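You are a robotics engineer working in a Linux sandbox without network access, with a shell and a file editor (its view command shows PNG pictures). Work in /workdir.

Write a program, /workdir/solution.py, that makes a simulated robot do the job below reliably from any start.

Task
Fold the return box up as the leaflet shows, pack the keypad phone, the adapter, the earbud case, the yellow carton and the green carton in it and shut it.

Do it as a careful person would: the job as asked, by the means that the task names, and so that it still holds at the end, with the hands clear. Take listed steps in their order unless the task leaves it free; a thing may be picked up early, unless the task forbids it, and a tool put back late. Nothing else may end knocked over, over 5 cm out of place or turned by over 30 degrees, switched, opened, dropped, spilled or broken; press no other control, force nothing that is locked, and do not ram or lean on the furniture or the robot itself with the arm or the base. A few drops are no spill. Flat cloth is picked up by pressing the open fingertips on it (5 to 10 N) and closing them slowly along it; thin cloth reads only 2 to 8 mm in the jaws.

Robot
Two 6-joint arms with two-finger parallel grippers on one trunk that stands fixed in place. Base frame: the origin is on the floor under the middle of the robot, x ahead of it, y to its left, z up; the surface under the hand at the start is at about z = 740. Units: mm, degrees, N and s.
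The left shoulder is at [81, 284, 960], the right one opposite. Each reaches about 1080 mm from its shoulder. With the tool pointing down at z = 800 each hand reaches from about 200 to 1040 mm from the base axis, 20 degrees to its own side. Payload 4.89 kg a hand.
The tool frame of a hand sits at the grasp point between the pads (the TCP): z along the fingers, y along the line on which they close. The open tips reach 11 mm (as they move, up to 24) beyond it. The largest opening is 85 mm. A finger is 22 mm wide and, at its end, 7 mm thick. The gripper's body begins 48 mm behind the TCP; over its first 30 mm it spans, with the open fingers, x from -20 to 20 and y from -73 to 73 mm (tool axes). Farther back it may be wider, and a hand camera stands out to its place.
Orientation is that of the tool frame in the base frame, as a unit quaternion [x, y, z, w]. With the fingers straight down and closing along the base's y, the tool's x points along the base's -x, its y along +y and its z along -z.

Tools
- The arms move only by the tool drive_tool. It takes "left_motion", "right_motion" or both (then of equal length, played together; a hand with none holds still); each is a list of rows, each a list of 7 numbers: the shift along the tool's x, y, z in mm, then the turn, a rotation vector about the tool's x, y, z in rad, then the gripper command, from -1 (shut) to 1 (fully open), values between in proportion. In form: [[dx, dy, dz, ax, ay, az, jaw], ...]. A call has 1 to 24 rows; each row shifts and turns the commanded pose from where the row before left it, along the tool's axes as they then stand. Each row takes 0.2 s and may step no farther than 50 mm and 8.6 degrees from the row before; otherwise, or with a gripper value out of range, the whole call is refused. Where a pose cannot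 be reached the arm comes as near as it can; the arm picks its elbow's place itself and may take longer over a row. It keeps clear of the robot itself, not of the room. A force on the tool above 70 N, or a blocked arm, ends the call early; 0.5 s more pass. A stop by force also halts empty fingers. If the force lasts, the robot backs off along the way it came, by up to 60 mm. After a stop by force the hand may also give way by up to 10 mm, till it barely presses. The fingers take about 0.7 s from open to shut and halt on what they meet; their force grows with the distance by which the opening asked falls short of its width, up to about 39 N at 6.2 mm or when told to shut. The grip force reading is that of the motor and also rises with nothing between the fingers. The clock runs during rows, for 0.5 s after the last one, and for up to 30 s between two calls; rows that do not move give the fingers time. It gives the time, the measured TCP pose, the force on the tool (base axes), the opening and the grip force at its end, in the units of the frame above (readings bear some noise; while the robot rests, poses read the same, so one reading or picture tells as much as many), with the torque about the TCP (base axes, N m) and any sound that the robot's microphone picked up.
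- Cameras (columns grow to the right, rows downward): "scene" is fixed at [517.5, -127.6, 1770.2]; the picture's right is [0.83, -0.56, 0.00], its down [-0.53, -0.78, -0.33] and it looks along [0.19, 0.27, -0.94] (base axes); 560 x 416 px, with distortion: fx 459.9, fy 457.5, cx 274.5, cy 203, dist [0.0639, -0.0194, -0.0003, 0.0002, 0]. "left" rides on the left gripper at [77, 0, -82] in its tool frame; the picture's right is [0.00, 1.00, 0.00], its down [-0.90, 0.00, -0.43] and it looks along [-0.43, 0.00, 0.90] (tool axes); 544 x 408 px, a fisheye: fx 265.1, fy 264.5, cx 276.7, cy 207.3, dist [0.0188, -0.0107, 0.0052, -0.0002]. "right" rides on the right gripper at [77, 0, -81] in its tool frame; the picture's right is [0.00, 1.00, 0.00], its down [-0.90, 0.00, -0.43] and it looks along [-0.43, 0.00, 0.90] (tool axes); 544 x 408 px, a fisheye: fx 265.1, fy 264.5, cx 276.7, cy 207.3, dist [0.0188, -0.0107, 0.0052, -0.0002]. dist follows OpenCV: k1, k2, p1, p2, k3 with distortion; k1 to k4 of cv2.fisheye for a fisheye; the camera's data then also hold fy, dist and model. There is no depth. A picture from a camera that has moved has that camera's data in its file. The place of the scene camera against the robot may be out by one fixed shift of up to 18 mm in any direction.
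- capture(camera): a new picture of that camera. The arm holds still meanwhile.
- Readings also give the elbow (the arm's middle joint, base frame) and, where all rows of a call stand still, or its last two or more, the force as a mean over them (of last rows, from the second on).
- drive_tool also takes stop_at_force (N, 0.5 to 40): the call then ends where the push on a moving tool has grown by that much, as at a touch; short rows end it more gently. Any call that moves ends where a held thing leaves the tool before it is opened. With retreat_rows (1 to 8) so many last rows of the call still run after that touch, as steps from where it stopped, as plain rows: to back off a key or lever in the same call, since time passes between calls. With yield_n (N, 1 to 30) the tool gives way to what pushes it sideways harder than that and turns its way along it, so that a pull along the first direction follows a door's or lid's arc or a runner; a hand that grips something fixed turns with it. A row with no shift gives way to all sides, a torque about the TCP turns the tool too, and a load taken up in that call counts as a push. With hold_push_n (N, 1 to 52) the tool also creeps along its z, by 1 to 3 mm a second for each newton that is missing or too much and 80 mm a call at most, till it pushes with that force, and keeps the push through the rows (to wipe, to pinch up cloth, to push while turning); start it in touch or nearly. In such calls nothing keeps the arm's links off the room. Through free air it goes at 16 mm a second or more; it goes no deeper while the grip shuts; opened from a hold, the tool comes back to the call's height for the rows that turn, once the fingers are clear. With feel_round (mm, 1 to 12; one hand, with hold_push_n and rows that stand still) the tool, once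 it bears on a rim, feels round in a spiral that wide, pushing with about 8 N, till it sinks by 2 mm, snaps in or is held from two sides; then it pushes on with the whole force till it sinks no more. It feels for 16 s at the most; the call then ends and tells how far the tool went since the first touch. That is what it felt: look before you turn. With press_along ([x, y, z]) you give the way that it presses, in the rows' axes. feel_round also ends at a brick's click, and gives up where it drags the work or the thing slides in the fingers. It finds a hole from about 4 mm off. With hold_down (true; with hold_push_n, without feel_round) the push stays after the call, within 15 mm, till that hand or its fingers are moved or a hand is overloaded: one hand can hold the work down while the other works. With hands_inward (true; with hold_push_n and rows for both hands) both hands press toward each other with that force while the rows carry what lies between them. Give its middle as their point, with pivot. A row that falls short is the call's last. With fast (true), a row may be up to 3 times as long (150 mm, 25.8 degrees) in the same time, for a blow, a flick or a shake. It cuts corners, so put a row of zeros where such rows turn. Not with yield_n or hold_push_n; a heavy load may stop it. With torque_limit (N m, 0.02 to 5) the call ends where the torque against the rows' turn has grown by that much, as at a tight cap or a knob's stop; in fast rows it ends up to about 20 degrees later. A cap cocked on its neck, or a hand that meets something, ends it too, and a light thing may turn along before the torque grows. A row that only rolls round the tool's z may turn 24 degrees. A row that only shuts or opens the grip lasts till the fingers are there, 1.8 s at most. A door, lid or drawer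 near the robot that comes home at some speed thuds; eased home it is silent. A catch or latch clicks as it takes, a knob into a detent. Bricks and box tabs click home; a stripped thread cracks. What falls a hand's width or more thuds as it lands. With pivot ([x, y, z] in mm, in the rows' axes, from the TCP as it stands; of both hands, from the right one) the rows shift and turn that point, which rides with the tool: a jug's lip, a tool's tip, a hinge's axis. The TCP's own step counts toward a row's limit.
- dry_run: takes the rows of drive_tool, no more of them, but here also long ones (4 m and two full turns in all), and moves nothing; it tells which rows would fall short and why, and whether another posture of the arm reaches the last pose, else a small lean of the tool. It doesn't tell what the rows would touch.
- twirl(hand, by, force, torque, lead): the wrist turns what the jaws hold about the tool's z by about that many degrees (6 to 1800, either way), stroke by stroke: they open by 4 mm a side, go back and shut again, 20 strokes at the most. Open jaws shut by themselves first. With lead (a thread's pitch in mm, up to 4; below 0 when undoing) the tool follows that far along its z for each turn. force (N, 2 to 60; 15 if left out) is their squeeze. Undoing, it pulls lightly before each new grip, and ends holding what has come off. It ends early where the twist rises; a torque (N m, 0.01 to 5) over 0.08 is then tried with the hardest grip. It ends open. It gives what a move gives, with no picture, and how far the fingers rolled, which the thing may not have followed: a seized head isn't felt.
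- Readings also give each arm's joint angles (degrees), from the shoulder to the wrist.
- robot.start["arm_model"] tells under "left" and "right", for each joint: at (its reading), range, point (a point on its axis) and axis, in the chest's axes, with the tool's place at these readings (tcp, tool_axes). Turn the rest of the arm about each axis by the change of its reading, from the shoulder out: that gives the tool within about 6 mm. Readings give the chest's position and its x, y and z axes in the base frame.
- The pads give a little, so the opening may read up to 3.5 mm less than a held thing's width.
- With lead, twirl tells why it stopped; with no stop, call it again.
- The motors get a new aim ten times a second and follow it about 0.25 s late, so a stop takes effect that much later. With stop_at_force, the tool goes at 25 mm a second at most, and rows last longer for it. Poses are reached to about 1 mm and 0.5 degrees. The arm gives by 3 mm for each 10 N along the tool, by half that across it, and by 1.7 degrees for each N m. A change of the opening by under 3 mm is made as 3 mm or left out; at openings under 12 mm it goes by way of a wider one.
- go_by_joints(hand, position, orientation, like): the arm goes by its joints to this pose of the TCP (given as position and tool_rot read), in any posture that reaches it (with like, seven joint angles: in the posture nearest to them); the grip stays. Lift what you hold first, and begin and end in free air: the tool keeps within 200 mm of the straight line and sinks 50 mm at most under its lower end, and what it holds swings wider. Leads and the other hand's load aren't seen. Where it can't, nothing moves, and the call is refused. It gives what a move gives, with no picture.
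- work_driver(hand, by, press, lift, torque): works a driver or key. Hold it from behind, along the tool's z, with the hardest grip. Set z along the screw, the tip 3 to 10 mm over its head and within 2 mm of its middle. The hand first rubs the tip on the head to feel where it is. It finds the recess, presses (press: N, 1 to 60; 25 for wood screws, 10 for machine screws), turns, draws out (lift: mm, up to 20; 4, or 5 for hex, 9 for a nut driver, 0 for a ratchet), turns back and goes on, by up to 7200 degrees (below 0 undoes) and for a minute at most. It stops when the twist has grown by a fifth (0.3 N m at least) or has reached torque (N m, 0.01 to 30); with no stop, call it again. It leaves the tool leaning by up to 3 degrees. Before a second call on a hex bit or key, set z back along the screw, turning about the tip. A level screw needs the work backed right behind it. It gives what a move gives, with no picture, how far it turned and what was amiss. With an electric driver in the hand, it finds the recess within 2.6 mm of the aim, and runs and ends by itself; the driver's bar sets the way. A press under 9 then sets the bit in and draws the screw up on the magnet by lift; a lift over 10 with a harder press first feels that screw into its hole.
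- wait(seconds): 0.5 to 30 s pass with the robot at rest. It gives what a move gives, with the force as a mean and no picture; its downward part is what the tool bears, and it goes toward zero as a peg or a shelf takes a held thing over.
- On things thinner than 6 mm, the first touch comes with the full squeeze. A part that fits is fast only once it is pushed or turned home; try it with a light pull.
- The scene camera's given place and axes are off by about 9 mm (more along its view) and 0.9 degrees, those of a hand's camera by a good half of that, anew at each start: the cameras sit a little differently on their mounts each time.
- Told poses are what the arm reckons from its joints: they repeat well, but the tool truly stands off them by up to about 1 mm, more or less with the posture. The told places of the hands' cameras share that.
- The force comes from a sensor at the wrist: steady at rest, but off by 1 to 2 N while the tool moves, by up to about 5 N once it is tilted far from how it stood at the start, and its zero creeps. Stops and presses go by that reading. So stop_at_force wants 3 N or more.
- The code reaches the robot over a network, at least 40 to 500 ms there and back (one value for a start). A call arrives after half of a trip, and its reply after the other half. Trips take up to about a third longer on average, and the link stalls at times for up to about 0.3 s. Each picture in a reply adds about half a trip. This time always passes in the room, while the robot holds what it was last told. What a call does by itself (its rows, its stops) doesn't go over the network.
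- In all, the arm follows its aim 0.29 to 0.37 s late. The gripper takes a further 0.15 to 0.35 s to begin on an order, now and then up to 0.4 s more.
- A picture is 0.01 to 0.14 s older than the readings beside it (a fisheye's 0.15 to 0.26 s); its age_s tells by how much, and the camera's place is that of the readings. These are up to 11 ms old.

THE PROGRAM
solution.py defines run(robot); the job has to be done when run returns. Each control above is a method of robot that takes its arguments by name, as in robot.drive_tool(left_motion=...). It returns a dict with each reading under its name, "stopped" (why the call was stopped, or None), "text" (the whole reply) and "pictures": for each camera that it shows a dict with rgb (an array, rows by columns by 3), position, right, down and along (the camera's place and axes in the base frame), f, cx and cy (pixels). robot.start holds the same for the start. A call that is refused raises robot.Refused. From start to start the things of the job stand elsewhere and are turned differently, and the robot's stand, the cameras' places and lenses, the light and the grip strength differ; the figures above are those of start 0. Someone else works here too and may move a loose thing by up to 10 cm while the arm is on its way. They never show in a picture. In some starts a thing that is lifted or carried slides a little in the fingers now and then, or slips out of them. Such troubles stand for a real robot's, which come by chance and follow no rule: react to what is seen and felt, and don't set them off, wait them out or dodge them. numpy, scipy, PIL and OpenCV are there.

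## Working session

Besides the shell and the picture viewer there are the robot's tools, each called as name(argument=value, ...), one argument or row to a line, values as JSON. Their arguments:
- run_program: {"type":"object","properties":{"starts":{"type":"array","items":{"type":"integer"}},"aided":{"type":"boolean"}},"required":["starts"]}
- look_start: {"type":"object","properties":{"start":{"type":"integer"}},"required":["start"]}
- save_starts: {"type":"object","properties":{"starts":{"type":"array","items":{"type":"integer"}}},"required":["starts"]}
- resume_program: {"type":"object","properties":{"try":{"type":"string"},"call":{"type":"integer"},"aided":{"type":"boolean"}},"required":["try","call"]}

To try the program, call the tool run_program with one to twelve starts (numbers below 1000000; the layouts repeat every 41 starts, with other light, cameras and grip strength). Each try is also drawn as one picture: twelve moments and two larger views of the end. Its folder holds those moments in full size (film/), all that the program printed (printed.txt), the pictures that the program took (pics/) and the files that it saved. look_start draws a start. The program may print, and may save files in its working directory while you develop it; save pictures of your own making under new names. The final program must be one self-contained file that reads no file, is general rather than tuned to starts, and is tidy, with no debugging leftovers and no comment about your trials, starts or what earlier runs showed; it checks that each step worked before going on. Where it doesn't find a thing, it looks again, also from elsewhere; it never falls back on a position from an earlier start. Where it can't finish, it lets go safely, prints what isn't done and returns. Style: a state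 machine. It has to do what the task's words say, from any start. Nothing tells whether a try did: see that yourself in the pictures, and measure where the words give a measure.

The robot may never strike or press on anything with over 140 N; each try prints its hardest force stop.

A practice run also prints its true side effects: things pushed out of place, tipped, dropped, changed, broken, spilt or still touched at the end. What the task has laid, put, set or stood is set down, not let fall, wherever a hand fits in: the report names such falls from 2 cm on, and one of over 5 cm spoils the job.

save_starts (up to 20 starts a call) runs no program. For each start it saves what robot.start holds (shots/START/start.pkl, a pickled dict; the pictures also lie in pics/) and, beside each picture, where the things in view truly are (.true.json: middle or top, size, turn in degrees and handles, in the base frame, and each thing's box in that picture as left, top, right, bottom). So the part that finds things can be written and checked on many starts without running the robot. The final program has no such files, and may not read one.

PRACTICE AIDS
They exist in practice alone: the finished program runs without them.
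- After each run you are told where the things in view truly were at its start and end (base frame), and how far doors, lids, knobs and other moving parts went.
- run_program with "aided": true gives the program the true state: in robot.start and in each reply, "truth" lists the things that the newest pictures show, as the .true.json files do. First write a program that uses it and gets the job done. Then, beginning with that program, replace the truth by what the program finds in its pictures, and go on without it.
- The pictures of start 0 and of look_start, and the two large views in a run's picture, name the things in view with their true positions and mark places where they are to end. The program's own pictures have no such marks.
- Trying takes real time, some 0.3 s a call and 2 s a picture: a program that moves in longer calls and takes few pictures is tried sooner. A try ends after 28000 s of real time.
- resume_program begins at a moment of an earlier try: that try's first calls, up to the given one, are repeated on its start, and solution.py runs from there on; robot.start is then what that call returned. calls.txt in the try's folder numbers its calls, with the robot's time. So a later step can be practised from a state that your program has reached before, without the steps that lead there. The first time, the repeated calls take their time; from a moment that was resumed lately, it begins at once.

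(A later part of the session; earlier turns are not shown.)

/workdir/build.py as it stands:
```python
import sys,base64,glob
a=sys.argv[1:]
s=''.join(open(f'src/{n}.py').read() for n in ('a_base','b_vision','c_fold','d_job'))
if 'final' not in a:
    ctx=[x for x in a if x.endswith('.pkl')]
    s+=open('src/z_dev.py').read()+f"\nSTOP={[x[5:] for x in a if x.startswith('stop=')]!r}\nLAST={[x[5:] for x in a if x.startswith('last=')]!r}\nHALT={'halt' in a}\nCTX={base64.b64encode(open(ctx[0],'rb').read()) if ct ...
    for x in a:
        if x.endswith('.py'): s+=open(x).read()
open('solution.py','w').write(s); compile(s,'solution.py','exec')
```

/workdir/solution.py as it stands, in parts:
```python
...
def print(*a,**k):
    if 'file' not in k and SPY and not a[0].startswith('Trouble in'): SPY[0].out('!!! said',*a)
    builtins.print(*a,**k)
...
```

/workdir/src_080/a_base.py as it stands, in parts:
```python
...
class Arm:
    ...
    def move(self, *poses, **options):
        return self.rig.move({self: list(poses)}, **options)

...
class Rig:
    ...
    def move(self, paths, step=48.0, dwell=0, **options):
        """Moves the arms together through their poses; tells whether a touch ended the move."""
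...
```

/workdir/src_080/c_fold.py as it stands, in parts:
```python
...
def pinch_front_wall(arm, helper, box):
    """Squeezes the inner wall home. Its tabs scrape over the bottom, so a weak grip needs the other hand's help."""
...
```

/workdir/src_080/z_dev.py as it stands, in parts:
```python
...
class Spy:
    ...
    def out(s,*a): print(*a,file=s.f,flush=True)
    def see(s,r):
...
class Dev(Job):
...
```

run_program(
  starts=[242,224],
  aided=true,
)

```text
start 242: the program ran to its end; ended at 365 s after 217 calls; force stops 0; side effects: return box is still touched; picture: runs/082_start242/film.png
truly, at the start (base frame, mm): return box middle [619.0, -16.0, 741.0], turned -82.0 degrees; keypad phone middle [669.0, -247.0, 748.0], turned -68.0 degrees; return box inside top [620.0, -15.0, 743.0], turned -82.0 degrees; adapter middle [668.0, 267.0, 749.0], turned -11.0 degrees; earbud case middle [811.0, 307.0, 749.0], turned 78.0 degrees; yellow carton middle [802.0, -221.0, 749.0], turned 118.0 degrees; green carton middle [549.0, 191.0, 748.0], turned 15.0 degrees; return box right side middle [639.0, -156.0, 741.0], turned to 0.0 degrees (shut 90.0, open 0.0); return box right front ear middle [557.0, -168.0, 741.0], turned to 0.0 degrees (shut 90.0, open 0.0); return box right back ear middle [719.0, -144.0, 741.0], turned to 0.0 degrees (shut 90.0, open 0.0); return box left side middle [598.0, 125.0, 741.0], turned to 0.0 degrees (shut 90.0, open 0.0); return box left back ear middle [678.0, 136.0, 741.0], turned to 0.0 degrees (shut 90.0, open 0.0); return box front wall middle [538.0, -28.0, 741.0], turned to -0.0 degrees (shut 90.0, open 0.0); return box wall top middle [515.0, -31.0, 741.0], turned to -0.0 degrees (shut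 90.0, open 0.0); return box right lid wing middle [796.0, -123.0, 741.0], turned to 0.0 degrees (shut 90.0, open 0.0); return box left front ear middle [516.0, 113.0, 741.0], turned to 0.0 degrees (shut 90.0, open 0.0)
truly, at the end (base frame, mm): return box middle [625.0, 0.0, 741.0], turned -90.0 degrees; keypad phone middle [675.0, -272.0, 748.0], turned -68.0 degrees; return box inside top [626.0, 0.0, 743.0], turned -90.0 degrees; adapter middle [668.0, 267.0, 749.0], turned -11.0 degrees; earbud case middle [811.0, 307.0, 749.0], turned 78.0 degrees; yellow carton middle [803.0, -249.0, 749.0], turned 118.0 degrees; green carton middle [557.0, 240.0, 748.0], turned 15.0 degrees; return box left back ear middle [684.0, 98.0, 762.0], turned to 86.2 degrees (shut 90.0, open 0.0); return box left side middle [625.0, 122.0, 762.0], turned to 89.9 degrees (shut 90.0, open 0.0); return box left front ear middle [567.0, 96.0, 762.0], turned to 89.5 degrees (shut 90.0, open 0.0); return box inner wall middle [571.0, 0.0, 763.0], turned to 97.4 degrees (shut 90.0, open 0.0); return box wall top middle [567.0, 0.0, 783.0], turned to 81.5 degrees (shut 90.0, open 0.0); return box front wall middle [564.0, 0.0, 762.0], turned to 89.3 degrees (shut 90.0, open 0.0); return box back wall middle [706.0, 0.0, 741.0], turned to 0.2 degrees (shut 90.0, open 0.0); return box lid middle [782.0, 0.0, 742.0], turned to -0.2 degrees (shut 90.0, open 0.0); return box right back ear middle [683.0, -98.0, 762.0], turned to 87.5 degrees (shut 90.0, open 0.0)
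truly, parts that move: return box right side turns from 90 (shut) to 0 (open) degrees: 0 at the start, 0 to 160.6 on the way, 89.9 at the end; return box right front ear turns from 90 (shut) to 0 (open) degrees: 0 at the start, -78 to 158.7 on the way, 89.5 at the end; return box right back ear turns from 90 (shut) to 0 (open) degrees: 0 at the start, -78 to 158.5 on the way, 87.5 at the end; return box left side turns from 90 (shut) to 0 (open) degrees: 0 at the start, 0 to 160.4 on the way, 89.9 at the end; return box left back ear turns from 90 (shut) to 0 (open) degrees: 0 at the start, -77.5 to 156.3 on the way, 86.2 at the end; return box front wall turns from 90 (shut) to 0 (open) degrees: -0 at the start, -0 to 93.8 on the way, 89.3 at the end; return box wall top turns from 90 (shut) to 0 (open) degrees: -0 at the start, -0 to 97.1 on the way, 81.5 at the end; return box right lid wing turns from 90 (shut) to 0 (open) degrees: 0 at the start, 0 to 0 on the way, 0 at the end
The box is folded, packed and shut.

start 224: the program ran to its end; ended at 397 s after 225 calls; force stops 0; side effects: return box is still touched; picture: runs/082_start224/film.png
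truly, at the start (base frame, mm): return box middle [783.0, -90.0, 741.0], turned -88.0 degrees; keypad phone middle [716.0, -331.0, 748.0], turned -85.0 degrees; return box inside top [784.0, -90.0, 743.0], turned -88.0 degrees; adapter middle [1046.0, 118.0, 749.0], turned -92.0 degrees; earbud case middle [854.0, 160.0, 749.0], turned -159.0 degrees; yellow carton middle [843.0, -455.0, 749.0], turned -117.0 degrees; green carton middle [683.0, 147.0, 748.0], turned -122.0 degrees; return box left front ear middle [694.0, 49.0, 741.0], turned to 0.0 degrees (shut 90.0, open 0.0); return box left side middle [777.0, 52.0, 741.0], turned to 0.0 degrees (shut 90.0, open 0.0); return box inner wall middle [654.0, -95.0, 741.0], turned to -0.0 degrees (shut 90.0, open 0.0); return box wall top middle [678.0, -94.0, 741.0], turned to -0.0 degrees (shut 90.0, open 0.0); return box front wall middle [701.0, -93.0, 741.0], turned to -0.0 degrees (shut 90.0, open 0.0); return box right front ear middle [705.0, -235.0, 741.0], turned to 0.0 degrees (shut 90.0, open 0.0); return box right side middle [788.0, -232.0, 741.0], turned to 0.0 degrees (shut 90.0, open 0.0); return box left back ear middle [858.0, 55.0, 741.0], turned to 0.0 degrees (shut 90.0, open 0.0); return box right back ear middle [869.0, -229.0, 741.0], turned to 0.0 degrees (shut 90.0, open 0.0)
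truly, at the end (base frame, mm): return box middle [701.0, 0.0, 741.0], turned -91.0 degrees; keypad phone middle [716.0, -331.0, 748.0], turned -85.0 degrees; return box inside top [703.0, 0.0, 743.0], turned -91.0 degrees; adapter middle [913.0, 320.0, 749.0], turned -92.0 degrees; earbud case middle [900.0, 241.0, 749.0], turned -159.0 degrees; yellow carton middle [843.0, -455.0, 749.0], turned -117.0 degrees; green carton middle [680.0, 240.0, 748.0], turned -122.0 degrees; return box left back ear middle [761.0, 98.0, 762.0], turned to 87.2 degrees (shut 90.0, open 0.0); return box left side middle [703.0, 122.0, 762.0], turned to 90.0 degrees (shut 90.0, open 0.0); return box left front ear middle [645.0, 97.0, 762.0], turned to 89.5 degrees (shut 90.0, open 0.0); return box inner wall middle [648.0, 1.0, 764.0], turned to 97.9 degrees (shut 90.0, open 0.0); return box wall top middle [644.0, 1.0, 783.0], turned to 80.9 degrees (shut 90.0, open 0.0); return box front wall middle [641.0, 1.0, 762.0], turned to 89.3 degrees (shut 90.0, open 0.0); return box back wall middle [783.0, -1.0, 741.0], turned to 0.2 degrees (shut 90.0, open 0.0); return box lid middle [859.0, -2.0, 742.0], turned to -0.2 degrees (shut 90.0, open 0.0); return box right back ear middle [759.0, -98.0, 762.0], turned to 87.2 degrees (shut 90.0, open 0.0)
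truly, parts that move: return box left front ear turns from 90 (shut) to 0 (open) degrees: 0 at the start, -77.8 to 157 on the way, 89.5 at the end; return box left side turns from 90 (shut) to 0 (open) degrees: 0 at the start, 0 to 160.5 on the way, 90 at the end; return box inner wall turns from 90 (shut) to 0 (open) degrees: -0 at the start, -0 to 108.6 on the way, 97.9 at the end; return box wall top turns from 90 (shut) to 0 (open) degrees: -0 at the start, -0.4 to 97.8 on the way, 80.9 at the end; return box front wall turns from 90 (shut) to 0 (open) degrees: -0 at the start, -0 to 93.1 on the way, 89.3 at the end; return box right front ear turns from 90 (shut) to 0 (open) degrees: 0 at the start, -77.7 to 155.6 on the way, 89.5 at the end; return box right side turns from 90 (shut) to 0 (open) degrees: 0 at the start, 0 to 160.4 on the way, 90 at the end; return box left back ear turns from 90 (shut) to 0 (open) degrees: 0 at the start, -77.8 to 157.7 on the way, 87.2 at the end
Trouble in clearing room for the blank: the earbud case isn't squarely in the fingers
The box is folded, packed and shut.
```

```bash
cd /workdir && sed -n '160,300p' runs/081_start242/calls.txt | awk '{printf "%s:%s%s ", $1,$2,substr($4,1,1)}'; echo; ls runs/081_start242/pics | grep png | sed -n '25,70p' | tr '\n' ' '; echo; sed -n '/=== front_wall/,/=== back_wall/p' runs/082_start242/log.txt | cut -c1-150
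```

```text
160:266.7d 161:268.8d 162:270.6d 163:271.7w 164:271.8c 165:275.0d 166:277.8d 167:280.8d 168:283.9d 169:286.1d 170:289.2d 171:290.3w 172:290.4c 173:291.3d 174:292.4w 175:292.5c 176:295.7d 177:298.5d 178:301.5d 179:303.6d 180:305.7d 181:308.9d 182:309.9w 183:310.0c 184:311.0d 185:312.1w 186:312.2c 187:315.4d 188:316.5d 189:318.2d 190:319.8d 191:321.1d 192:322.1d 193:327.4d 194:329.4d 195:330.7d 196:333.0d 197:334.6d 198:336.2d 199:337.7d 200:339.3d 201:340.4d 202:342.2d 203:343.3d 204:344.9d 205:346.8d 206:349.0d 207:351.2d 208:352.3d 209:353.8d 210:355.1d 211:356.3d 212:357.9w 213:358.8d 214:360.9d 215:364.0d 216:365.1d 217:366.2d 218:368.6d 219:370.3d 220:371.4w 221:371.4c 222:371.6c 223:373.2d 224:374.2w 225:374.3c 226:374.5c 227:376.5d 228:380.7d 229:381.8w 230:381.9c 231:384.1d 232:387.1d 233:390.3d 234:391.4d 235:393.4d 236:395.5d 237:397.3d 238:398.4w 239:398.5c 240:401.5d 241:402.4d 242:404.2d 243:405.7d 244:407.0d 245:408.0d 246:408.9d 247:409.9d 248:410.8d 249:412.1d 250:414.0d 251:415.4d 252:417.7d 253:419.9d 254:421.7d 255:423.6d 256:425.1d 257:426.2d 258:428.1d 259:429.9d 260:432.1d 261:433.7w 262:434.7d 263:436.0d 264:438.9d 265:440.1d 266:441.6d 267:443.9d 268:446.3d 269:447.6w 270:447.7c 271:447.9c 272:449.5d 273:450.6w 274:450.7c 275:450.8c 276:452.9d 277:456.9d 278:457.9w 279:458.0c 280:461.1d 281:464.1d 282:466.5d 283:467.6d 284:469.6d 285:471.7d 286:473.5d 287:474.6w 288:474.7c 289:477.7d 290:478.6d 291:480.6d 292:482.1d 293:483.4d 294:484.3d 295:485.2d 296:486.2d 297:487.1d 298:488.4d 299:490.3d 300:491.7d 
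165_left.png 174_left.png 177_left.png 186_left.png 196_right.png 205_right.png 209_right.png 218_right.png 221_right.png 259_left.png 260_right.png 263_left.png 264_right.png 268_right.png 278_right.png 311_left.png 312_right.png 315_left.png 317_right.png 321_right.png 331_right.png 380_left.png 381_right.png 384_left.png 385_right.png 390_left.png 401_left.png 415_left.png 416_right.png 419_left.png 420_right.png 425_left.png 426_right.png 429_left.png 430_right.png 436_left.png 437_right.png 440_left.png 441_right.png 446_left.png 447_right.png 450_left.png 451_right.png 456_left.png 457_right.png 460_left.png 
=== front_wall after call 182 [306] box [624.4 -0.4 740.0 -89.6]
184 [308] watch_box  r[79.6 10.0 204.2] F[-0.5 -0.1 -0.6] w0  
186 [308] look right29 
187 [313] catch_edge  r[134.8 -137.3 94.6] F[-0.3 0.3 -0.1] w0  
188 [314] catch_edge  r[135.0 -136.9 46.3] F[-0.4 -0.3 -0.4] w0  
189 [316] feel_table  r[135.0 -137.1 19.9] F[-0.3 0.3 0.0] w0  
190 [317] catch_edge  r[129.9 -137.2 23.2] F[-0.6 -0.1 -0.4] w0  
191 [318] catch_edge  r[126.1 -137.3 23.2] F[9.9 0.2 -0.7] w0  
192 [324] lift_front_wall  r[140.9 -109.2 125.2] F[-0.2 -0.4 -0.6] w0  FW=35
193 [326] roll_front_wall  r[40.5 -177.4 92.6] F[1.0 0.6 -1.2] w14  
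194 [327] roll_front_wall  r[39.9 -161.9 29.5] F[0.6 0.2 -1.1] w14  
195 [329] roll_front_wall  r[39.5 -68.3 66.0] F[2.0 -3.3 5.0] w41  FW=94 IW=13 LFE=121 RFE=123 WT=30
196 [331] roll_front_wall  r[39.6 -65.0 54.9] F[-0.4 0.4 6.6] w48  FW=92 LFE=106 RFE=108 WT=49
197 [332] roll_front_wall  r[39.8 -67.5 53.5] F[0.4 2.0 7.8] w43 g4  IW=11 LFE=100 RFE=101 WT=54
198 [334] roll_front_wall  r[39.7 -68.4 53.3] F[0.7 2.2 7.5] w40 g5  WT=56
199 [336] roll_front_wall  r[39.5 -66.8 55.1] F[2.1 -0.9 11.7] w38 g5  IW=13 WT=61
200 [337] roll_front_wall  r[39.7 -62.9 56.4] F[2.8 -5.6 15.5] w34 g4  IW=32 WT=59
201 [340] roll_front_wall  r[39.2 -55.6 51.1] F[0.3 0.2 3.1] w30 stopped in row 2 (right hand): the held thing left the tool; the commanded pose is no
202 [341] roll_front_wall  r[39.3 -52.5 49.3] F[-0.4 -0.1 1.9] w28 g3 stopped in row 2 (right hand): the held thing left the tool; the commanded pose 
203 [344] roll_front_wall  r[39.5 -52.1 45.5] F[-0.9 3.2 -1.0] w25 g4 stopped in row 1 (right hand): the held thing left the tool; the commanded pose 
204 [346] roll_front_wall  r[39.5 -47.7 30.3] F[-0.9 1.1 4.1] w29  IW=54 WT=97
205 [348] pinch_front_wall  r[40.3 -50.1 28.4] F[-1.7 4.9 0.3] w25 g11  IW=61
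206 [350] pinch_front_wall  r[40.2 -52.4 29.2] F[-2.0 4.9 -0.2] w20 g14  IW=80 WT=84
207 [352] pinch_front_wall  r[40.2 -54.5 29.4] F[-1.0 4.6 1.4] w16 g15  IW=95 WT=75
208 [354] pinch_front_wall  r[40.5 -57.7 29.5] F[-0.3 1.6 2.6] w9 g27  FW=90 IW=109 WT=71
209 [355] pinch_front_wall  r[41.3 -57.8 29.8] F[-0.5 0.2 -0.4] w30  IW=102 WT=77
210 [356] pinch_front_wall  r[41.1 -58.5 94.4] F[-0.6 -0.1 -0.5] w30  
211 [358] seat_tabs  r[54.9 -52.0 93.7] F[-0.5 -0.3 -0.4] w0  
212 [358] seat_tabs  r[55.6 -51.7 80.4] F[-0.1 -0.1 0.0] w0  
213 [360] seat_tabs  r[55.6 -52.4 68.8] F[-0.5 0.5 0.6] w0 heard: click, click | stopped in row IW=97 WT=82
214 [361] seat_tabs  r[55.3 -52.0 94.3] F[-0.4 -0.3 -0.9] w0  
215 [364] watch_box  r[80.9 9.7 204.5] F[-1.1 0.2 -0.5] w0  
217 [364] look right30 
=== back_wall after call 216 [364] box [624.8 -0.3 740.0 -90.1]
```

```bash
cd /workdir && python build.py stop=back_wall halt runs/082_start242/ctx_182.pkl; sed -n '/=== ears/,/=== front_wall/p' runs/082_start242/log.txt | tail -14 | cut -c1-150
```

```text
168 [281] crease_ear  r[96.2 31.3 30.0] F[-0.8 0.7 -0.4] w0  RBE=158
169 [283] crease_ear  r[101.5 85.4 87.3] F[-0.6 0.0 -0.5] w0  RBE=88 RS=83
170 [286] fold  r[79.8 9.2 203.7] F[-0.6 0.2 -0.6] w0  
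172 [286] look right26 
173 [289] watch_box  r[79.7 9.3 203.8] F[-0.7 0.3 -0.6] w0  
175 [289] look right27 
176 [293] crease_ear  r[163.7 -56.5 85.1] F[-1.0 -0.1 0.0] w0  
177 [296] crease_ear  r[109.2 -93.7 29.9] F[0.4 -0.6 -0.1] w0  RFE=45 RS=86
178 [299] crease_ear  r[90.0 -44.7 31.9] F[-0.9 -0.7 0.2] w0  RFE=138
179 [301] crease_ear  r[96.1 -32.0 30.1] F[-1.1 -0.7 0.3] w0  RFE=159
180 [303] crease_ear  r[102.2 -86.1 87.7] F[-0.2 -0.3 -0.8] w0  RFE=85 RS=82
181 [306] fold  r[79.7 9.1 204.2] F[-0.7 0.0 -0.7] w0  
183 [306] look right28 
=== front_wall after call 182 [306] box [624.4 -0.4 740.0 -89.6]
```

resume_program(
  try="081_start242",
  call=182,
  aided=true,
)

```text
start 242: the program ran to its end; ended at 367 s after 35 calls; force stops 0; side effects: return box is still touched; picture: runs/083_start242/film.png
truly, at the start (base frame, mm): return box middle [619.0, -16.0, 741.0], turned -82.0 degrees; keypad phone middle [669.0, -247.0, 748.0], turned -68.0 degrees; return box inside top [620.0, -15.0, 743.0], turned -82.0 degrees; adapter middle [668.0, 267.0, 749.0], turned -11.0 degrees; earbud case middle [811.0, 307.0, 749.0], turned 78.0 degrees; yellow carton middle [802.0, -221.0, 749.0], turned 118.0 degrees; green carton middle [549.0, 191.0, 748.0], turned 15.0 degrees; return box right side middle [639.0, -156.0, 741.0], turned to 0.0 degrees (shut 90.0, open 0.0); return box right front ear middle [557.0, -168.0, 741.0], turned to 0.0 degrees (shut 90.0, open 0.0); return box right back ear middle [719.0, -144.0, 741.0], turned to 0.0 degrees (shut 90.0, open 0.0); return box left side middle [598.0, 125.0, 741.0], turned to 0.0 degrees (shut 90.0, open 0.0); return box left back ear middle [678.0, 136.0, 741.0], turned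 to 0.0 degrees (shut 90.0, open 0.0); return box front wall middle [538.0, -28.0, 741.0], turned to -0.0 degrees (shut 90.0, open 0.0); return box wall top middle [515.0, -31.0, 741.0], turned to -0.0 degrees (shut 90.0, open 0.0); return box right lid wing middle [796.0, -123.0, 741.0], turned to 0.0 degrees (shut 90.0, open 0.0); return box left front ear middle [516.0, 113.0, 741.0], turned to 0.0 degrees (shut 90.0, open 0.0)
truly, at the end (base frame, mm): return box middle [624.0, 0.0, 741.0], turned -90.0 degrees; keypad phone middle [675.0, -272.0, 748.0], turned -68.0 degrees; return box inside top [626.0, 0.0, 743.0], turned -90.0 degrees; adapter middle [668.0, 267.0, 749.0], turned -11.0 degrees; earbud case middle [811.0, 307.0, 749.0], turned 78.0 degrees; yellow carton middle [802.0, -249.0, 749.0], turned 118.0 degrees; green carton middle [558.0, 241.0, 748.0], turned 15.0 degrees; return box left back ear middle [683.0, 98.0, 762.0], turned to 86.7 degrees (shut 90.0, open 0.0); return box left side middle [625.0, 121.0, 762.0], turned to 90.0 degrees (shut 90.0, open 0.0); return box left front ear middle [567.0, 96.0, 762.0], turned to 89.5 degrees (shut 90.0, open 0.0); return box inner wall middle [571.0, 0.0, 763.0], turned to 97.2 degrees (shut 90.0, open 0.0); return box wall top middle [567.0, 0.0, 783.0], turned to 81.7 degrees (shut 90.0, open 0.0); return box front wall middle [563.0, 0.0, 762.0], turned to 89.3 degrees (shut 90.0, open 0.0); return box back wall middle [706.0, -1.0, 741.0], turned to 0.2 degrees (shut 90.0, open 0.0); return box lid middle [782.0, -1.0, 742.0], turned to -0.2 degrees (shut 90.0, open 0.0); return box right back ear middle [682.0, -99.0, 762.0], turned to 87.4 degrees (shut 90.0, open 0.0)
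truly, parts that move: return box right side turns from 90 (shut) to 0 (open) degrees: 0 at the start, 0 to 160.3 on the way, 90 at the end; return box right front ear turns from 90 (shut) to 0 (open) degrees: 0 at the start, -77.2 to 159.4 on the way, 89.5 at the end; return box right back ear turns from 90 (shut) to 0 (open) degrees: 0 at the start, -77.2 to 158.7 on the way, 87.4 at the end; return box left side turns from 90 (shut) to 0 (open) degrees: 0 at the start, 0 to 160.4 on the way, 90 at the end; return box left back ear turns from 90 (shut) to 0 (open) degrees: 0 at the start, -77.3 to 157.1 on the way, 86.7 at the end; return box front wall turns from 90 (shut) to 0 (open) degrees: -0 at the start, -0 to 93.5 on the way, 89.3 at the end; return box wall top turns from 90 (shut) to 0 (open) degrees: -0 at the start, -0.1 to 97.4 on the way, 81.7 at the end; return box right lid wing turns from 90 (shut) to 0 (open) degrees: 0 at the start, 0 to 0 on the way, 0 at the end
The box is folded, packed and shut.
```

```bash
cd /workdir && sed -n '/=== front_wall/,/=== back_wall/p' runs/083_start242/log.txt | sed -n '4,22p' | cut -c1-130; cat > probe.py <<'E'
import numpy as np
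from scipy.spatial.transform import Rotation
def run(robot):
    s=robot.start; T={}
    for c in ('scene','left','right'):
        for t in robot.capture(camera=c).get('truth') or []: T[t['name'].replace('return box ','')]=t
    b=T['return box']; R=Rotation.from_euler('z',b['yaw'],degrees=True).inv()
    with open('log.txt','w') as f:
        print('box',b['centre'],b['yaw'],b['tilt'],file=f)
        for h in ('left','right'):
            print(h,R.apply(np.array(s[h+'_position'])-[*b['centre'][:2],740]).round(1),'F',R.apply(s[h+'_wrist_force']).round(1),'w',s[h+'_gripper_width'],s[h+'_grip_force'],file=f)
        print(' '.join(f"{''.join(w[0] for w in n.split()).upper()}={t['now']:.0f}" for n,t in sorted(T.items()) if 'now' in t),file=f)
        print(s['stopped'],[l for l in s['text'].split('\n') if not l.startswith(('clock','left_','right_','chest','left joints','right joints','truth'))],file=f)
E
cp probe.py solution.py
```

```text
186 [315] catch_edge  r[134.8 -136.7 94.4] F[-0.5 0.2 -0.2] w0  RFE=85 RS=82
187 [316] catch_edge  r[135.0 -136.3 45.9] F[-0.8 0.0 0.0] w0  
188 [318] feel_table  r[135.2 -136.5 19.9] F[-0.1 -0.1 0.2] w0  
189 [320] catch_edge  r[130.2 -136.4 23.0] F[-0.5 0.0 -0.2] w0  
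190 [321] catch_edge  r[126.4 -136.4 23.1] F[6.8 -0.1 1.0] w0  
191 [322] catch_edge  r[125.1 -137.0 23.3] F[11.9 -0.3 0.2] w0  
192 [327] lift_front_wall  r[141.4 -109.0 125.3] F[-0.6 -0.1 -0.4] w0  FW=36 box[-2.3 -0.0]-0.4
193 [329] roll_front_wall  r[40.3 -176.4 92.8] F[0.3 1.1 -1.0] w14  
194 [331] roll_front_wall  r[40.2 -162.7 29.4] F[0.9 0.5 -1.2] w14  
195 [333] roll_front_wall  r[40.0 -68.4 66.4] F[1.1 -3.1 5.3] w40  FW=94 IW=13 LFE=119 RFE=120 WT=31
196 [334] roll_front_wall  r[40.1 -64.8 54.5] F[-0.6 0.6 5.9] w48 g4  FW=92 LFE=106 RFE=108 WT=50
197 [336] roll_front_wall  r[40.3 -67.8 53.9] F[0.4 1.8 7.0] w43 g4  IW=11 LFE=100 RFE=101 WT=54
198 [338] roll_front_wall  r[40.4 -68.2 53.6] F[0.8 2.4 7.1] w40 g4  WT=57
199 [339] roll_front_wall  r[40.3 -66.2 54.6] F[2.4 -1.6 11.4] w38 g5  IW=13 WT=63
200 [341] roll_front_wall  r[40.5 -62.6 56.1] F[3.2 -5.9 15.8] w34  IW=29
201 [343] roll_front_wall  r[40.1 -55.6 50.8] F[-1.2 0.8 6.0] w30  IW=47 LFE=95 LS=87 RFE=95 RS=87 WT=72
202 [344] roll_front_wall  r[40.3 -52.8 48.7] F[0.4 0.1 5.1] w27  WT=83
203 [346] roll_front_wall  r[39.8 -52.5 47.1] F[-1.2 -0.9 4.0] w25 g4  FW=88 LFE=90 LS=89 RFE=90 RS=89 WT=94
204 [348] roll_front_wall  r[40.3 -47.7 27.1] F[-0.4 2.0 0.9] w30 g5  IW=53 WT=97
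```

resume_program(
  try="081_start242",
  call=203,
  aided=true,
)

```text
start 242: the program ran to its end; ended at 344 s after 3 calls; force stops 0; side effects: return box is still touched; return box front is still touched; return box inner is still touched; picture: runs/084_start242/film.png
truly, at the start (base frame, mm): return box middle [619.0, -16.0, 741.0], turned -82.0 degrees; keypad phone middle [669.0, -247.0, 748.0], turned -68.0 degrees; return box inside top [620.0, -15.0, 743.0], turned -82.0 degrees; adapter middle [668.0, 267.0, 749.0], turned -11.0 degrees; earbud case middle [811.0, 307.0, 749.0], turned 78.0 degrees; yellow carton middle [802.0, -221.0, 749.0], turned 118.0 degrees; green carton middle [549.0, 191.0, 748.0], turned 15.0 degrees; return box right side middle [639.0, -156.0, 741.0], turned to 0.0 degrees (shut 90.0, open 0.0); return box right front ear middle [557.0, -168.0, 741.0], turned to 0.0 degrees (shut 90.0, open 0.0); return box right back ear middle [719.0, -144.0, 741.0], turned to 0.0 degrees (shut 90.0, open 0.0); return box left side middle [598.0, 125.0, 741.0], turned to 0.0 degrees (shut 90.0, open 0.0); return box left back ear middle [678.0, 136.0, 741.0], turned to 0.0 degrees (shut 90.0, open 0.0); return box front wall middle [538.0, -28.0, 741.0], turned to -0.0 degrees (shut 90.0, open 0.0); return box wall top middle [515.0, -31.0, 741.0], turned to -0.0 degrees (shut 90.0, open 0.0); return box right lid wing middle [796.0, -123.0, 741.0], turned to 0.0 degrees (shut 90.0, open 0.0); return box left front ear middle [516.0, 113.0, 741.0], turned to 0.0 degrees (shut 90.0, open 0.0)
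truly, at the end (base frame, mm): return box middle [624.0, 0.0, 741.0], turned -90.0 degrees; keypad phone middle [675.0, -272.0, 748.0], turned -68.0 degrees; return box inside top [626.0, 0.0, 743.0], turned -90.0 degrees; adapter middle [668.0, 267.0, 749.0], turned -11.0 degrees; earbud case middle [811.0, 307.0, 749.0], turned 78.0 degrees; yellow carton middle [802.0, -249.0, 749.0], turned 118.0 degrees; return box wall top middle [567.0, 1.0, 784.0], turned to 58.4 degrees (shut 90.0, open 0.0); return box inner wall middle [585.0, 1.0, 773.0], turned to 70.9 degrees (shut 90.0, open 0.0); return box front wall middle [564.0, 1.0, 762.0], turned to 90.8 degrees (shut 90.0, open 0.0); return box right front ear middle [568.0, -97.0, 764.0], turned to 94.5 degrees (shut 90.0, open 0.0); return box left back ear middle [683.0, 100.0, 764.0], turned to 86.7 degrees (shut 90.0, open 0.0); return box left side middle [625.0, 124.0, 762.0], turned to 85.1 degrees (shut 90.0, open 0.0); return box left front ear middle [569.0, 98.0, 764.0], turned to 94.5 degrees (shut 90.0, open 0.0); return box back wall middle [705.0, 0.0, 741.0], turned to 0.2 degrees (shut 90.0, open 0.0); return box right side middle [623.0, -123.0, 762.0], turned to 85.1 degrees (shut 90.0, open 0.0); return box right back ear middle [682.0, -100.0, 764.0], turned to 87.5 degrees (shut 90.0, open 0.0)
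truly, parts that move: return box right side turns from 90 (shut) to 0 (open) degrees: 0 at the start, 0 to 85.1 on the way, 85.1 at the end; return box right front ear turns from 90 (shut) to 0 (open) degrees: 0 at the start, 0 to 119 on the way, 94.5 at the end; return box right back ear turns from 90 (shut) to 0 (open) degrees: 0 at the start, 0 to 87.5 on the way, 87.5 at the end; return box left side turns from 90 (shut) to 0 (open) degrees: 0 at the start, 0 to 85.1 on the way, 85.1 at the end; return box left back ear turns from 90 (shut) to 0 (open) degrees: 0 at the start, 0 to 86.7 on the way, 86.7 at the end; return box front wall turns from 90 (shut) to 0 (open) degrees: -0 at the start, -0 to 93.4 on the way, 90.8 at the end; return box wall top turns from 90 (shut) to 0 (open) degrees: -0 at the start, -0 to 61.1 on the way, 58.4 at the end; return box right lid wing turns from 90 (shut) to 0 (open) degrees: 0 at the start, 0 to 0 on the way, 0 at the end
```

```bash
cd /workdir && cat runs/084_start242/log.txt | cut -c1-300; ls runs/084_start242/pics; python - <<'E'
import cv2,glob,numpy as np
fs=sorted(glob.glob('/workdir/runs/084_start242/pics/*.png'))
ims=[cv2.imread(f) for f in fs if 'scene' not in f][-2:]
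cv2.imwrite('/workdir/v/a.png',np.hstack([cv2.resize(i[::-1,::-1],None,fx=1.3,fy=1.3) for i in ims]))
E
```

```text
box [624.0, 0.0, 741.0] -90.0 0
left [-54.2  10.3  25.1] F [-4.8 -3.  39.9] w 0.0 27.2
right [ 41.2 -53.1  51.8] F [ 0.8 -1.3 11.4] w 26.8 4.8
BW=0 FW=91 IW=71 LBE=87 LFE=94 LS=85 RBE=88 RFE=94 RS=85 WT=58
None []
243_scene.json
243_scene.png
244_left.json
244_left.png
245_right.json
245_right.png
```

View /workdir/v/a.png

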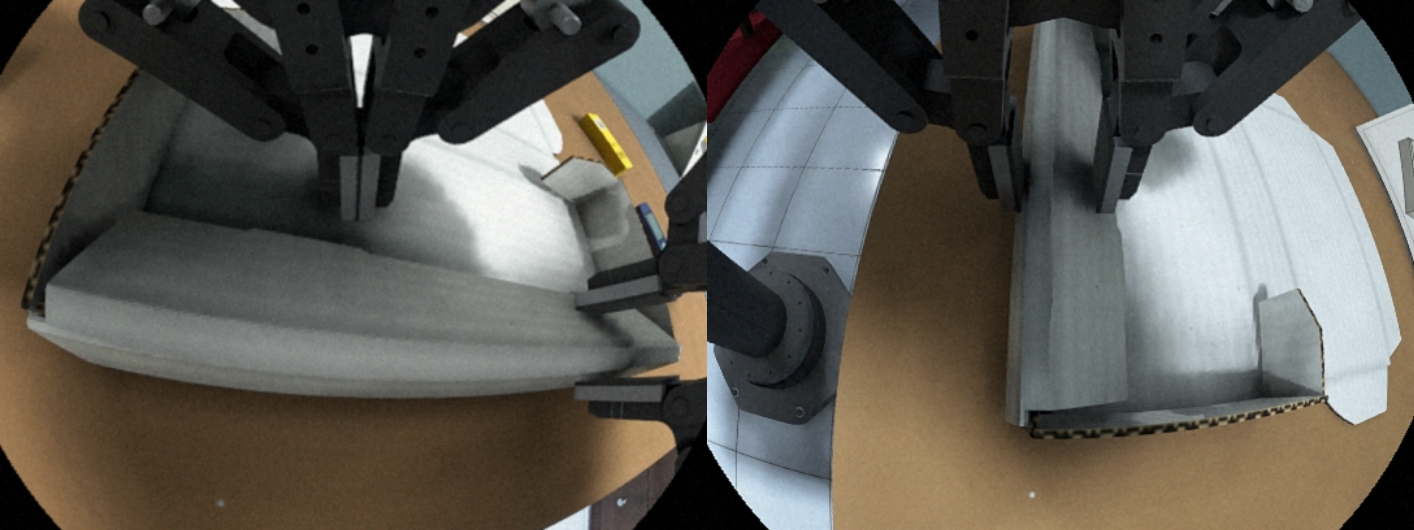

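```bash
cd /workdir && sed -n '/=== sides/,/=== front_wall/p' runs/082_start242/log.txt | grep -E "S=|E=|===" | sed -E 's/ +/ /g' | cut -c1-120; for d in runs/07[358]* runs/082*; do [ -f $d/log.txt ] || continue; echo "$(basename $d) $(grep roll_front $d/log.txt | sed -n '7,12p' | sed -E 's/^[0-9]+ \[[0-9]+\] [a-z_]+ +r\[[^ ]+ ([^ ]+) ([^]]+)\] F\[[^ ]+ ([^ ]+) ([^]]+)\] (w[0-9]+)/\2 F\4 \5/; s/stopped in.*one//; s/ [LR][FB]E=[0-9]+//g; s/box.*//; s/ g[0-9]+//; s/ +/ /g; s/$/|/' | tr '\n' ' ')"; done | cut -c1-260
```

```text
=== sides after call 83 [122] box [619.5 -0.2 740.0 -89.8]
102 [154] fold_over r[169.0 -0.1 40.0] F[11.5 0.2 0.0] w0 RS=23
103 [156] fold_over r[171.8 0.3 24.0] F[6.4 -1.2 1.8] w0 RS=7
104 [160] fold_over r[108.4 0.4 47.9] F[6.3 -1.4 5.5] w0 RBE=-5 RFE=-6 RS=138
105 [162] hold_down r[105.7 0.8 42.6] F[1.8 -3.4 16.8] w0 RBE=-33 RFE=-33 RS=148
106 [162] crease_side RBE=-78 RFE=-78 RS=161
107 [168] crease_side r[155.3 -0.9 76.8] F[-0.6 -0.6 0.1] w0 RBE=-39 RFE=-39 RS=90
125 [197] fold_over l[-169.6 -0.3 40.1] F[-14.3 0.2 2.0] w0 LS=23 box[0.0 1.7]-0.1
126 [200] fold_over l[-172.8 -0.3 23.9] F[-9.4 -0.6 2.2] w0 LS=7 box[0.0 1.7]-0.1
127 [203] fold_over l[-108.1 0.1 48.0] F[-8.4 -2.1 7.1] w0 LBE=-8 LFE=-8 LS=139 box[0.0 1.7]-0.1
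128 [205] hold_down l[-105.7 0.6 42.3] F[-1.6 -3.3 17.9] w0 LBE=-38 LFE=-38 LS=150 box[0.0 1.7]-0.1
129 [205] crease_side LBE=-78 LFE=-78 LS=160 box[0.0 1.7]-0.1
130 [211] crease_side l[-154.6 -1.4 76.9] F[-0.6 0.8 0.5] w0 LBE=-40 LFE=-40 LS=91 box[0.0 1.7]-0.1
=== ears after call 132 [214] box [620.3 0.0 740.0 -89.9]
138 [223] crease_ear l[-108.6 93.7 29.3] F[-1.3 0.6 1.6] w0 LBE=45
139 [226] crease_ear l[-89.0 44.9 31.9] F[0.1 0.9 1.0] w0 LBE=135 LS=88
140 [229] crease_ear l[-95.6 32.4 30.1] F[0.2 1.1 0.5] w0 LBE=156
141 [232] crease_ear l[-101.2 85.7 87.0] F[-0.5 0.1 0.2] w0 LBE=86 LS=83
149 [244] crease_ear l[-108.6 -93.7 30.5] F[-1.0 0.0 0.2] w0 LFE=46 LS=86
150 [247] crease_ear l[-89.2 -44.1 31.9] F[-0.7 -0.4 0.9] w0 LFE=136
151 [249] crease_ear l[-96.0 -32.4 30.8] F[0.3 -0.3 0.2] w0 LFE=156
152 [251] crease_ear l[-101.4 -86.2 87.8] F[-0.6 0.3 0.2] w0 LFE=84 LS=82
166 [275] crease_ear r[109.2 93.5 29.6] F[1.0 0.2 -0.4] w0 RBE=42
167 [278] crease_ear r[90.0 45.0 32.1] F[-0.7 1.2 -0.3] w0 RBE=137 RS=87
168 [281] crease_ear r[96.2 31.3 30.0] F[-0.8 0.7 -0.4] w0 RBE=158
169 [283] crease_ear r[101.5 85.4 87.3] F[-0.6 0.0 -0.5] w0 RBE=88 RS=83
177 [296] crease_ear r[109.2 -93.7 29.9] F[0.4 -0.6 -0.1] w0 RFE=45 RS=86
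178 [299] crease_ear r[90.0 -44.7 31.9] F[-0.9 -0.7 0.2] w0 RFE=138
179 [301] crease_ear r[96.1 -32.0 30.1] F[-1.1 -0.7 0.3] w0 RFE=159
180 [303] crease_ear r[102.2 -86.1 87.7] F[-0.2 -0.3 -0.8] w0 RFE=85 RS=82
=== front_wall after call 182 [306] box [624.4 -0.4 740.0 -89.6]
073_start94 
075_start136 54.6 F13.3 w37 WT=62| 57.3 F19.4 w34 IW=27| 59.8 F25.4 w33 FW=91 IW=39 WT=59| 48.6 F5.7 w28 FW=89 IW=36 LS=90 RS=90 WT=96| 48.1 F6.7 w25 IW=40 WT=98| 31.7 F6.3 w29 IW=52| 
075_start167 53.6 F7.9 w37 WT=66| 55.9 F13.3 w34 IW=14 LS=85 RS=85 WT=73| 52.5 F10.7 w31 LS=92 RS=92 WT=97| 53.5 F14.2 w28 IW=18 WT=99| 50.9 F11.3 w24 IW=31| 31.6 F6.1 w29 IW=49| 
075_start171 54.0 F8.6 w38 WT=66| 54.5 F11.0 w34 LS=87 RS=87 WT=78| 52.0 F11.3 w32 IW=13 LS=92 RS=92 WT=98| 52.8 F14.1 w29 IW=19| 50.9 F11.7 w25 IW=30 WT=100| 31.3 F6.8 w29 IW=49| 
075_start181 54.2 F9.7 w37 WT=65| 56.2 F15.0 w34 IW=22 LS=84| 57.8 F20.0 w32 IW=40 RS=85 WT=63| 49.0 F5.9 w28 IW=36 LS=89 RS=89 WT=92| 48.6 F7.1 w25 FW=88 IW=38 WT=98| 31.9 F8.9 w29 IW=51| 
075_start186 53.0 F6.5 w38 LS=85 RS=85 WT=71| 52.1 F5.0 w34 FW=91 LS=89 RS=89 WT=86| 51.4 F8.1 w31 WT=97| 52.4 F11.7 w28 IW=19 WT=99| 51.2 F12.0 w26 IW=31 LS=91 RS=91| 35.7 F16.5 w36 IW=55| 
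075_start196 55.6 F12.4 w38 IW=14 WT=56 | 56.8 F15.2 w34 IW=34 LS=82 WT=54 | 59.3 F21.0 w33 IW=45 | 50.0 F2.0 w28 FW=90 IW=60 LS=86 RS=86 WT=68| 47.0 F5.9 w24 FW=88 IW=63 LS=88 RS=88 WT=79| 28.4 F2.9 w30 IW=58 LS=90 RS=90 WT=94| 
075_start202 54.5 F11.5 w38 WT=61| 55.6 F15.4 w34 IW=31| 57.3 F18.9 w34 FW=91 IW=45 WT=57| 48.5 F6.2 w29 IW=43 LS=88 RS=88 WT=84| 47.7 F2.1 w25 FW=88 IW=39 LS=90 RS=90 WT=96| 28.7 F4.8 w30 IW=53 WT=98| 
075_start204 53.7 F9.1 w38 WT=66| 55.9 F13.9 w33 IW=17 LS=85 RS=85 WT=71| 51.5 F9.2 w31 LS=90 RS=90 WT=96| 50.7 F10.7 w28 IW=21 WT=98| 50.2 F9.6 w26 IW=30| 31.9 F7.3 w29 IW=49 | 
078_start266 54.2 F10.5 w38 WT=63| 55.9 F13.8 w34 IW=28| 56.5 F18.1 w34 IW=49 RS=84 WT=57| 50.0 F9.1 w28 LS=88 RS=88 WT=77| 47.5 F5.7 w26 WT=89| 32.1 F10.4 w31 LS=90 RS=90 WT=98| 
078_start307 54.5 F10.1 w37 IW=13 WT=63| 56.4 F14.0 w34 IW=29 WT=61| 51.7 F2.4 w31 FW=91 IW=44 LS=87 RS=87 WT=70| 50.3 F2.1 w28 WT=82| 46.2 F5.1 w24 FW=88 IW=46 LS=90 RS=90 WT=95| 28.1 F3.8 w29 IW=54 WT=98| 
082_start224 54.3 F10.7 w37 WT=61| 56.5 F15.9 w34 IW=23 | 59.4 F23.9 w34 IW=31 LS=84 | 50.9 F3.5 w26 FW=90 IW=44 LS=88 RS=88 WT=82 | 47.1 F1.9 w25 FW=88 LS=90 RS=90 WT=95 | 30.7 F7.8 w29 IW=52 WT=98 | 
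082_start242 55.1 F11.7 w38 IW=13 WT=61| 56.4 F15.5 w34 IW=32 WT=59| 51.1 F3.1 w30 FW=90 IW=50 LS=86 RS=86 WT=69| 49.3 F1.9 w28 LS=88 RS=88 WT=80| 45.5 F-1.0 w25 FW=88 LS=90 RS=90 WT=92| 30.3 F4.1 w29 IW=54 WT=97| 
```

```bash
cd /workdir && cat > x10.py <<'E'

def front_wall(self):
    arm,box=self.right,self.box
    self.rig.robot.out(self.rig.robot.see(self.rig.robot.r.capture(camera='scene')))
    jaws=lambda f,r: box.jaws(40,f,r,1)
    arm.aim=jaws((-63.6,20),(-36.5,25))
    arm.move(jaws((-63.6,20),(-39.5,21.5)))
    arm.move(*[jaws((-62.6, z), (-34, z)) for z in (20, 12, 4)], step=4)
    pinch_front_wall(self.right, self.left, self.box)
    return "back_wall"
Dev.front_wall=front_wall
E
python build.py stop=back_wall halt runs/082_start242/ctx_182.pkl x10.py
```

```text
(no output)
```

resume_program(
  try="081_start242",
  call=203,
  aided=true,
)

```text
start 242: the program ran to its end; ended at 357 s after 9 calls; force stops 0; side effects: return box is still touched; picture: runs/085_start242/film.png
truly, at the start (base frame, mm): return box middle [619.0, -16.0, 741.0], turned -82.0 degrees; keypad phone middle [669.0, -247.0, 748.0], turned -68.0 degrees; return box inside top [620.0, -15.0, 743.0], turned -82.0 degrees; adapter middle [668.0, 267.0, 749.0], turned -11.0 degrees; earbud case middle [811.0, 307.0, 749.0], turned 78.0 degrees; yellow carton middle [802.0, -221.0, 749.0], turned 118.0 degrees; green carton middle [549.0, 191.0, 748.0], turned 15.0 degrees; return box right side middle [639.0, -156.0, 741.0], turned to 0.0 degrees (shut 90.0, open 0.0); return box right front ear middle [557.0, -168.0, 741.0], turned to 0.0 degrees (shut 90.0, open 0.0); return box right back ear middle [719.0, -144.0, 741.0], turned to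 0.0 degrees (shut 90.0, open 0.0); return box left side middle [598.0, 125.0, 741.0], turned to 0.0 degrees (shut 90.0, open 0.0); return box left back ear middle [678.0, 136.0, 741.0], turned to 0.0 degrees (shut 90.0, open 0.0); return box front wall middle [538.0, -28.0, 741.0], turned to -0.0 degrees (shut 90.0, open 0.0); return box wall top middle [515.0, -31.0, 741.0], turned to -0.0 degrees (shut 90.0, open 0.0); return box right lid wing middle [796.0, -123.0, 741.0], turned to 0.0 degrees (shut 90.0, open 0.0); return box left front ear middle [516.0, 113.0, 741.0], turned to 0.0 degrees (shut 90.0, open 0.0)
truly, at the end (base frame, mm): return box middle [624.0, 0.0, 741.0], turned -91.0 degrees; keypad phone middle [675.0, -272.0, 748.0], turned -68.0 degrees; return box inside top [625.0, 0.0, 743.0], turned -91.0 degrees; adapter middle [668.0, 267.0, 749.0], turned -11.0 degrees; earbud case middle [811.0, 307.0, 749.0], turned 78.0 degrees; yellow carton middle [802.0, -249.0, 749.0], turned 118.0 degrees; green carton middle [558.0, 241.0, 748.0], turned 15.0 degrees; return box inner wall middle [556.0, 1.0, 789.0], turned to 66.9 degrees (shut 90.0, open 0.0); return box left back ear middle [683.0, 99.0, 763.0], turned to 86.7 degrees (shut 90.0, open 0.0); return box left side middle [625.0, 122.0, 762.0], turned to 87.5 degrees (shut 90.0, open 0.0); return box wall top middle [538.0, 1.0, 777.0], turned to 35.5 degrees (shut 90.0, open 0.0); return box left front ear middle [565.0, 97.0, 763.0], turned to 85.1 degrees (shut 90.0, open 0.0); return box right front ear middle [563.0, -96.0, 763.0], turned to 85.3 degrees (shut 90.0, open 0.0); return box front wall middle [550.0, 1.0, 758.0], turned to 52.1 degrees (shut 90.0, open 0.0); return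 box back wall middle [705.0, -1.0, 741.0], turned to 0.3 degrees (shut 90.0, open 0.0); return box right side middle [623.0, -122.0, 762.0], turned to 87.5 degrees (shut 90.0, open 0.0)
truly, parts that move: return box right side turns from 90 (shut) to 0 (open) degrees: 0 at the start, 0 to 87.5 on the way, 87.5 at the end; return box right front ear turns from 90 (shut) to 0 (open) degrees: 0 at the start, 0 to 94.5 on the way, 85.3 at the end; return box right back ear turns from 90 (shut) to 0 (open) degrees: 0 at the start, 0 to 87.5 on the way, 87.4 at the end; return box left side turns from 90 (shut) to 0 (open) degrees: 0 at the start, 0 to 87.5 on the way, 87.5 at the end; return box left back ear turns from 90 (shut) to 0 (open) degrees: 0 at the start, 0 to 86.7 on the way, 86.7 at the end; return box front wall turns from 90 (shut) to 0 (open) degrees: -0 at the start, -0 to 90.8 on the way, 52.1 at the end; return box wall top turns from 90 (shut) to 0 (open) degrees: -0 at the start, -0 to 69.4 on the way, 35.5 at the end; return box right lid wing turns from 90 (shut) to 0 (open) degrees: 0 at the start, 0 to 0 on the way, 0 at the end
The box is folded, packed and shut.
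```

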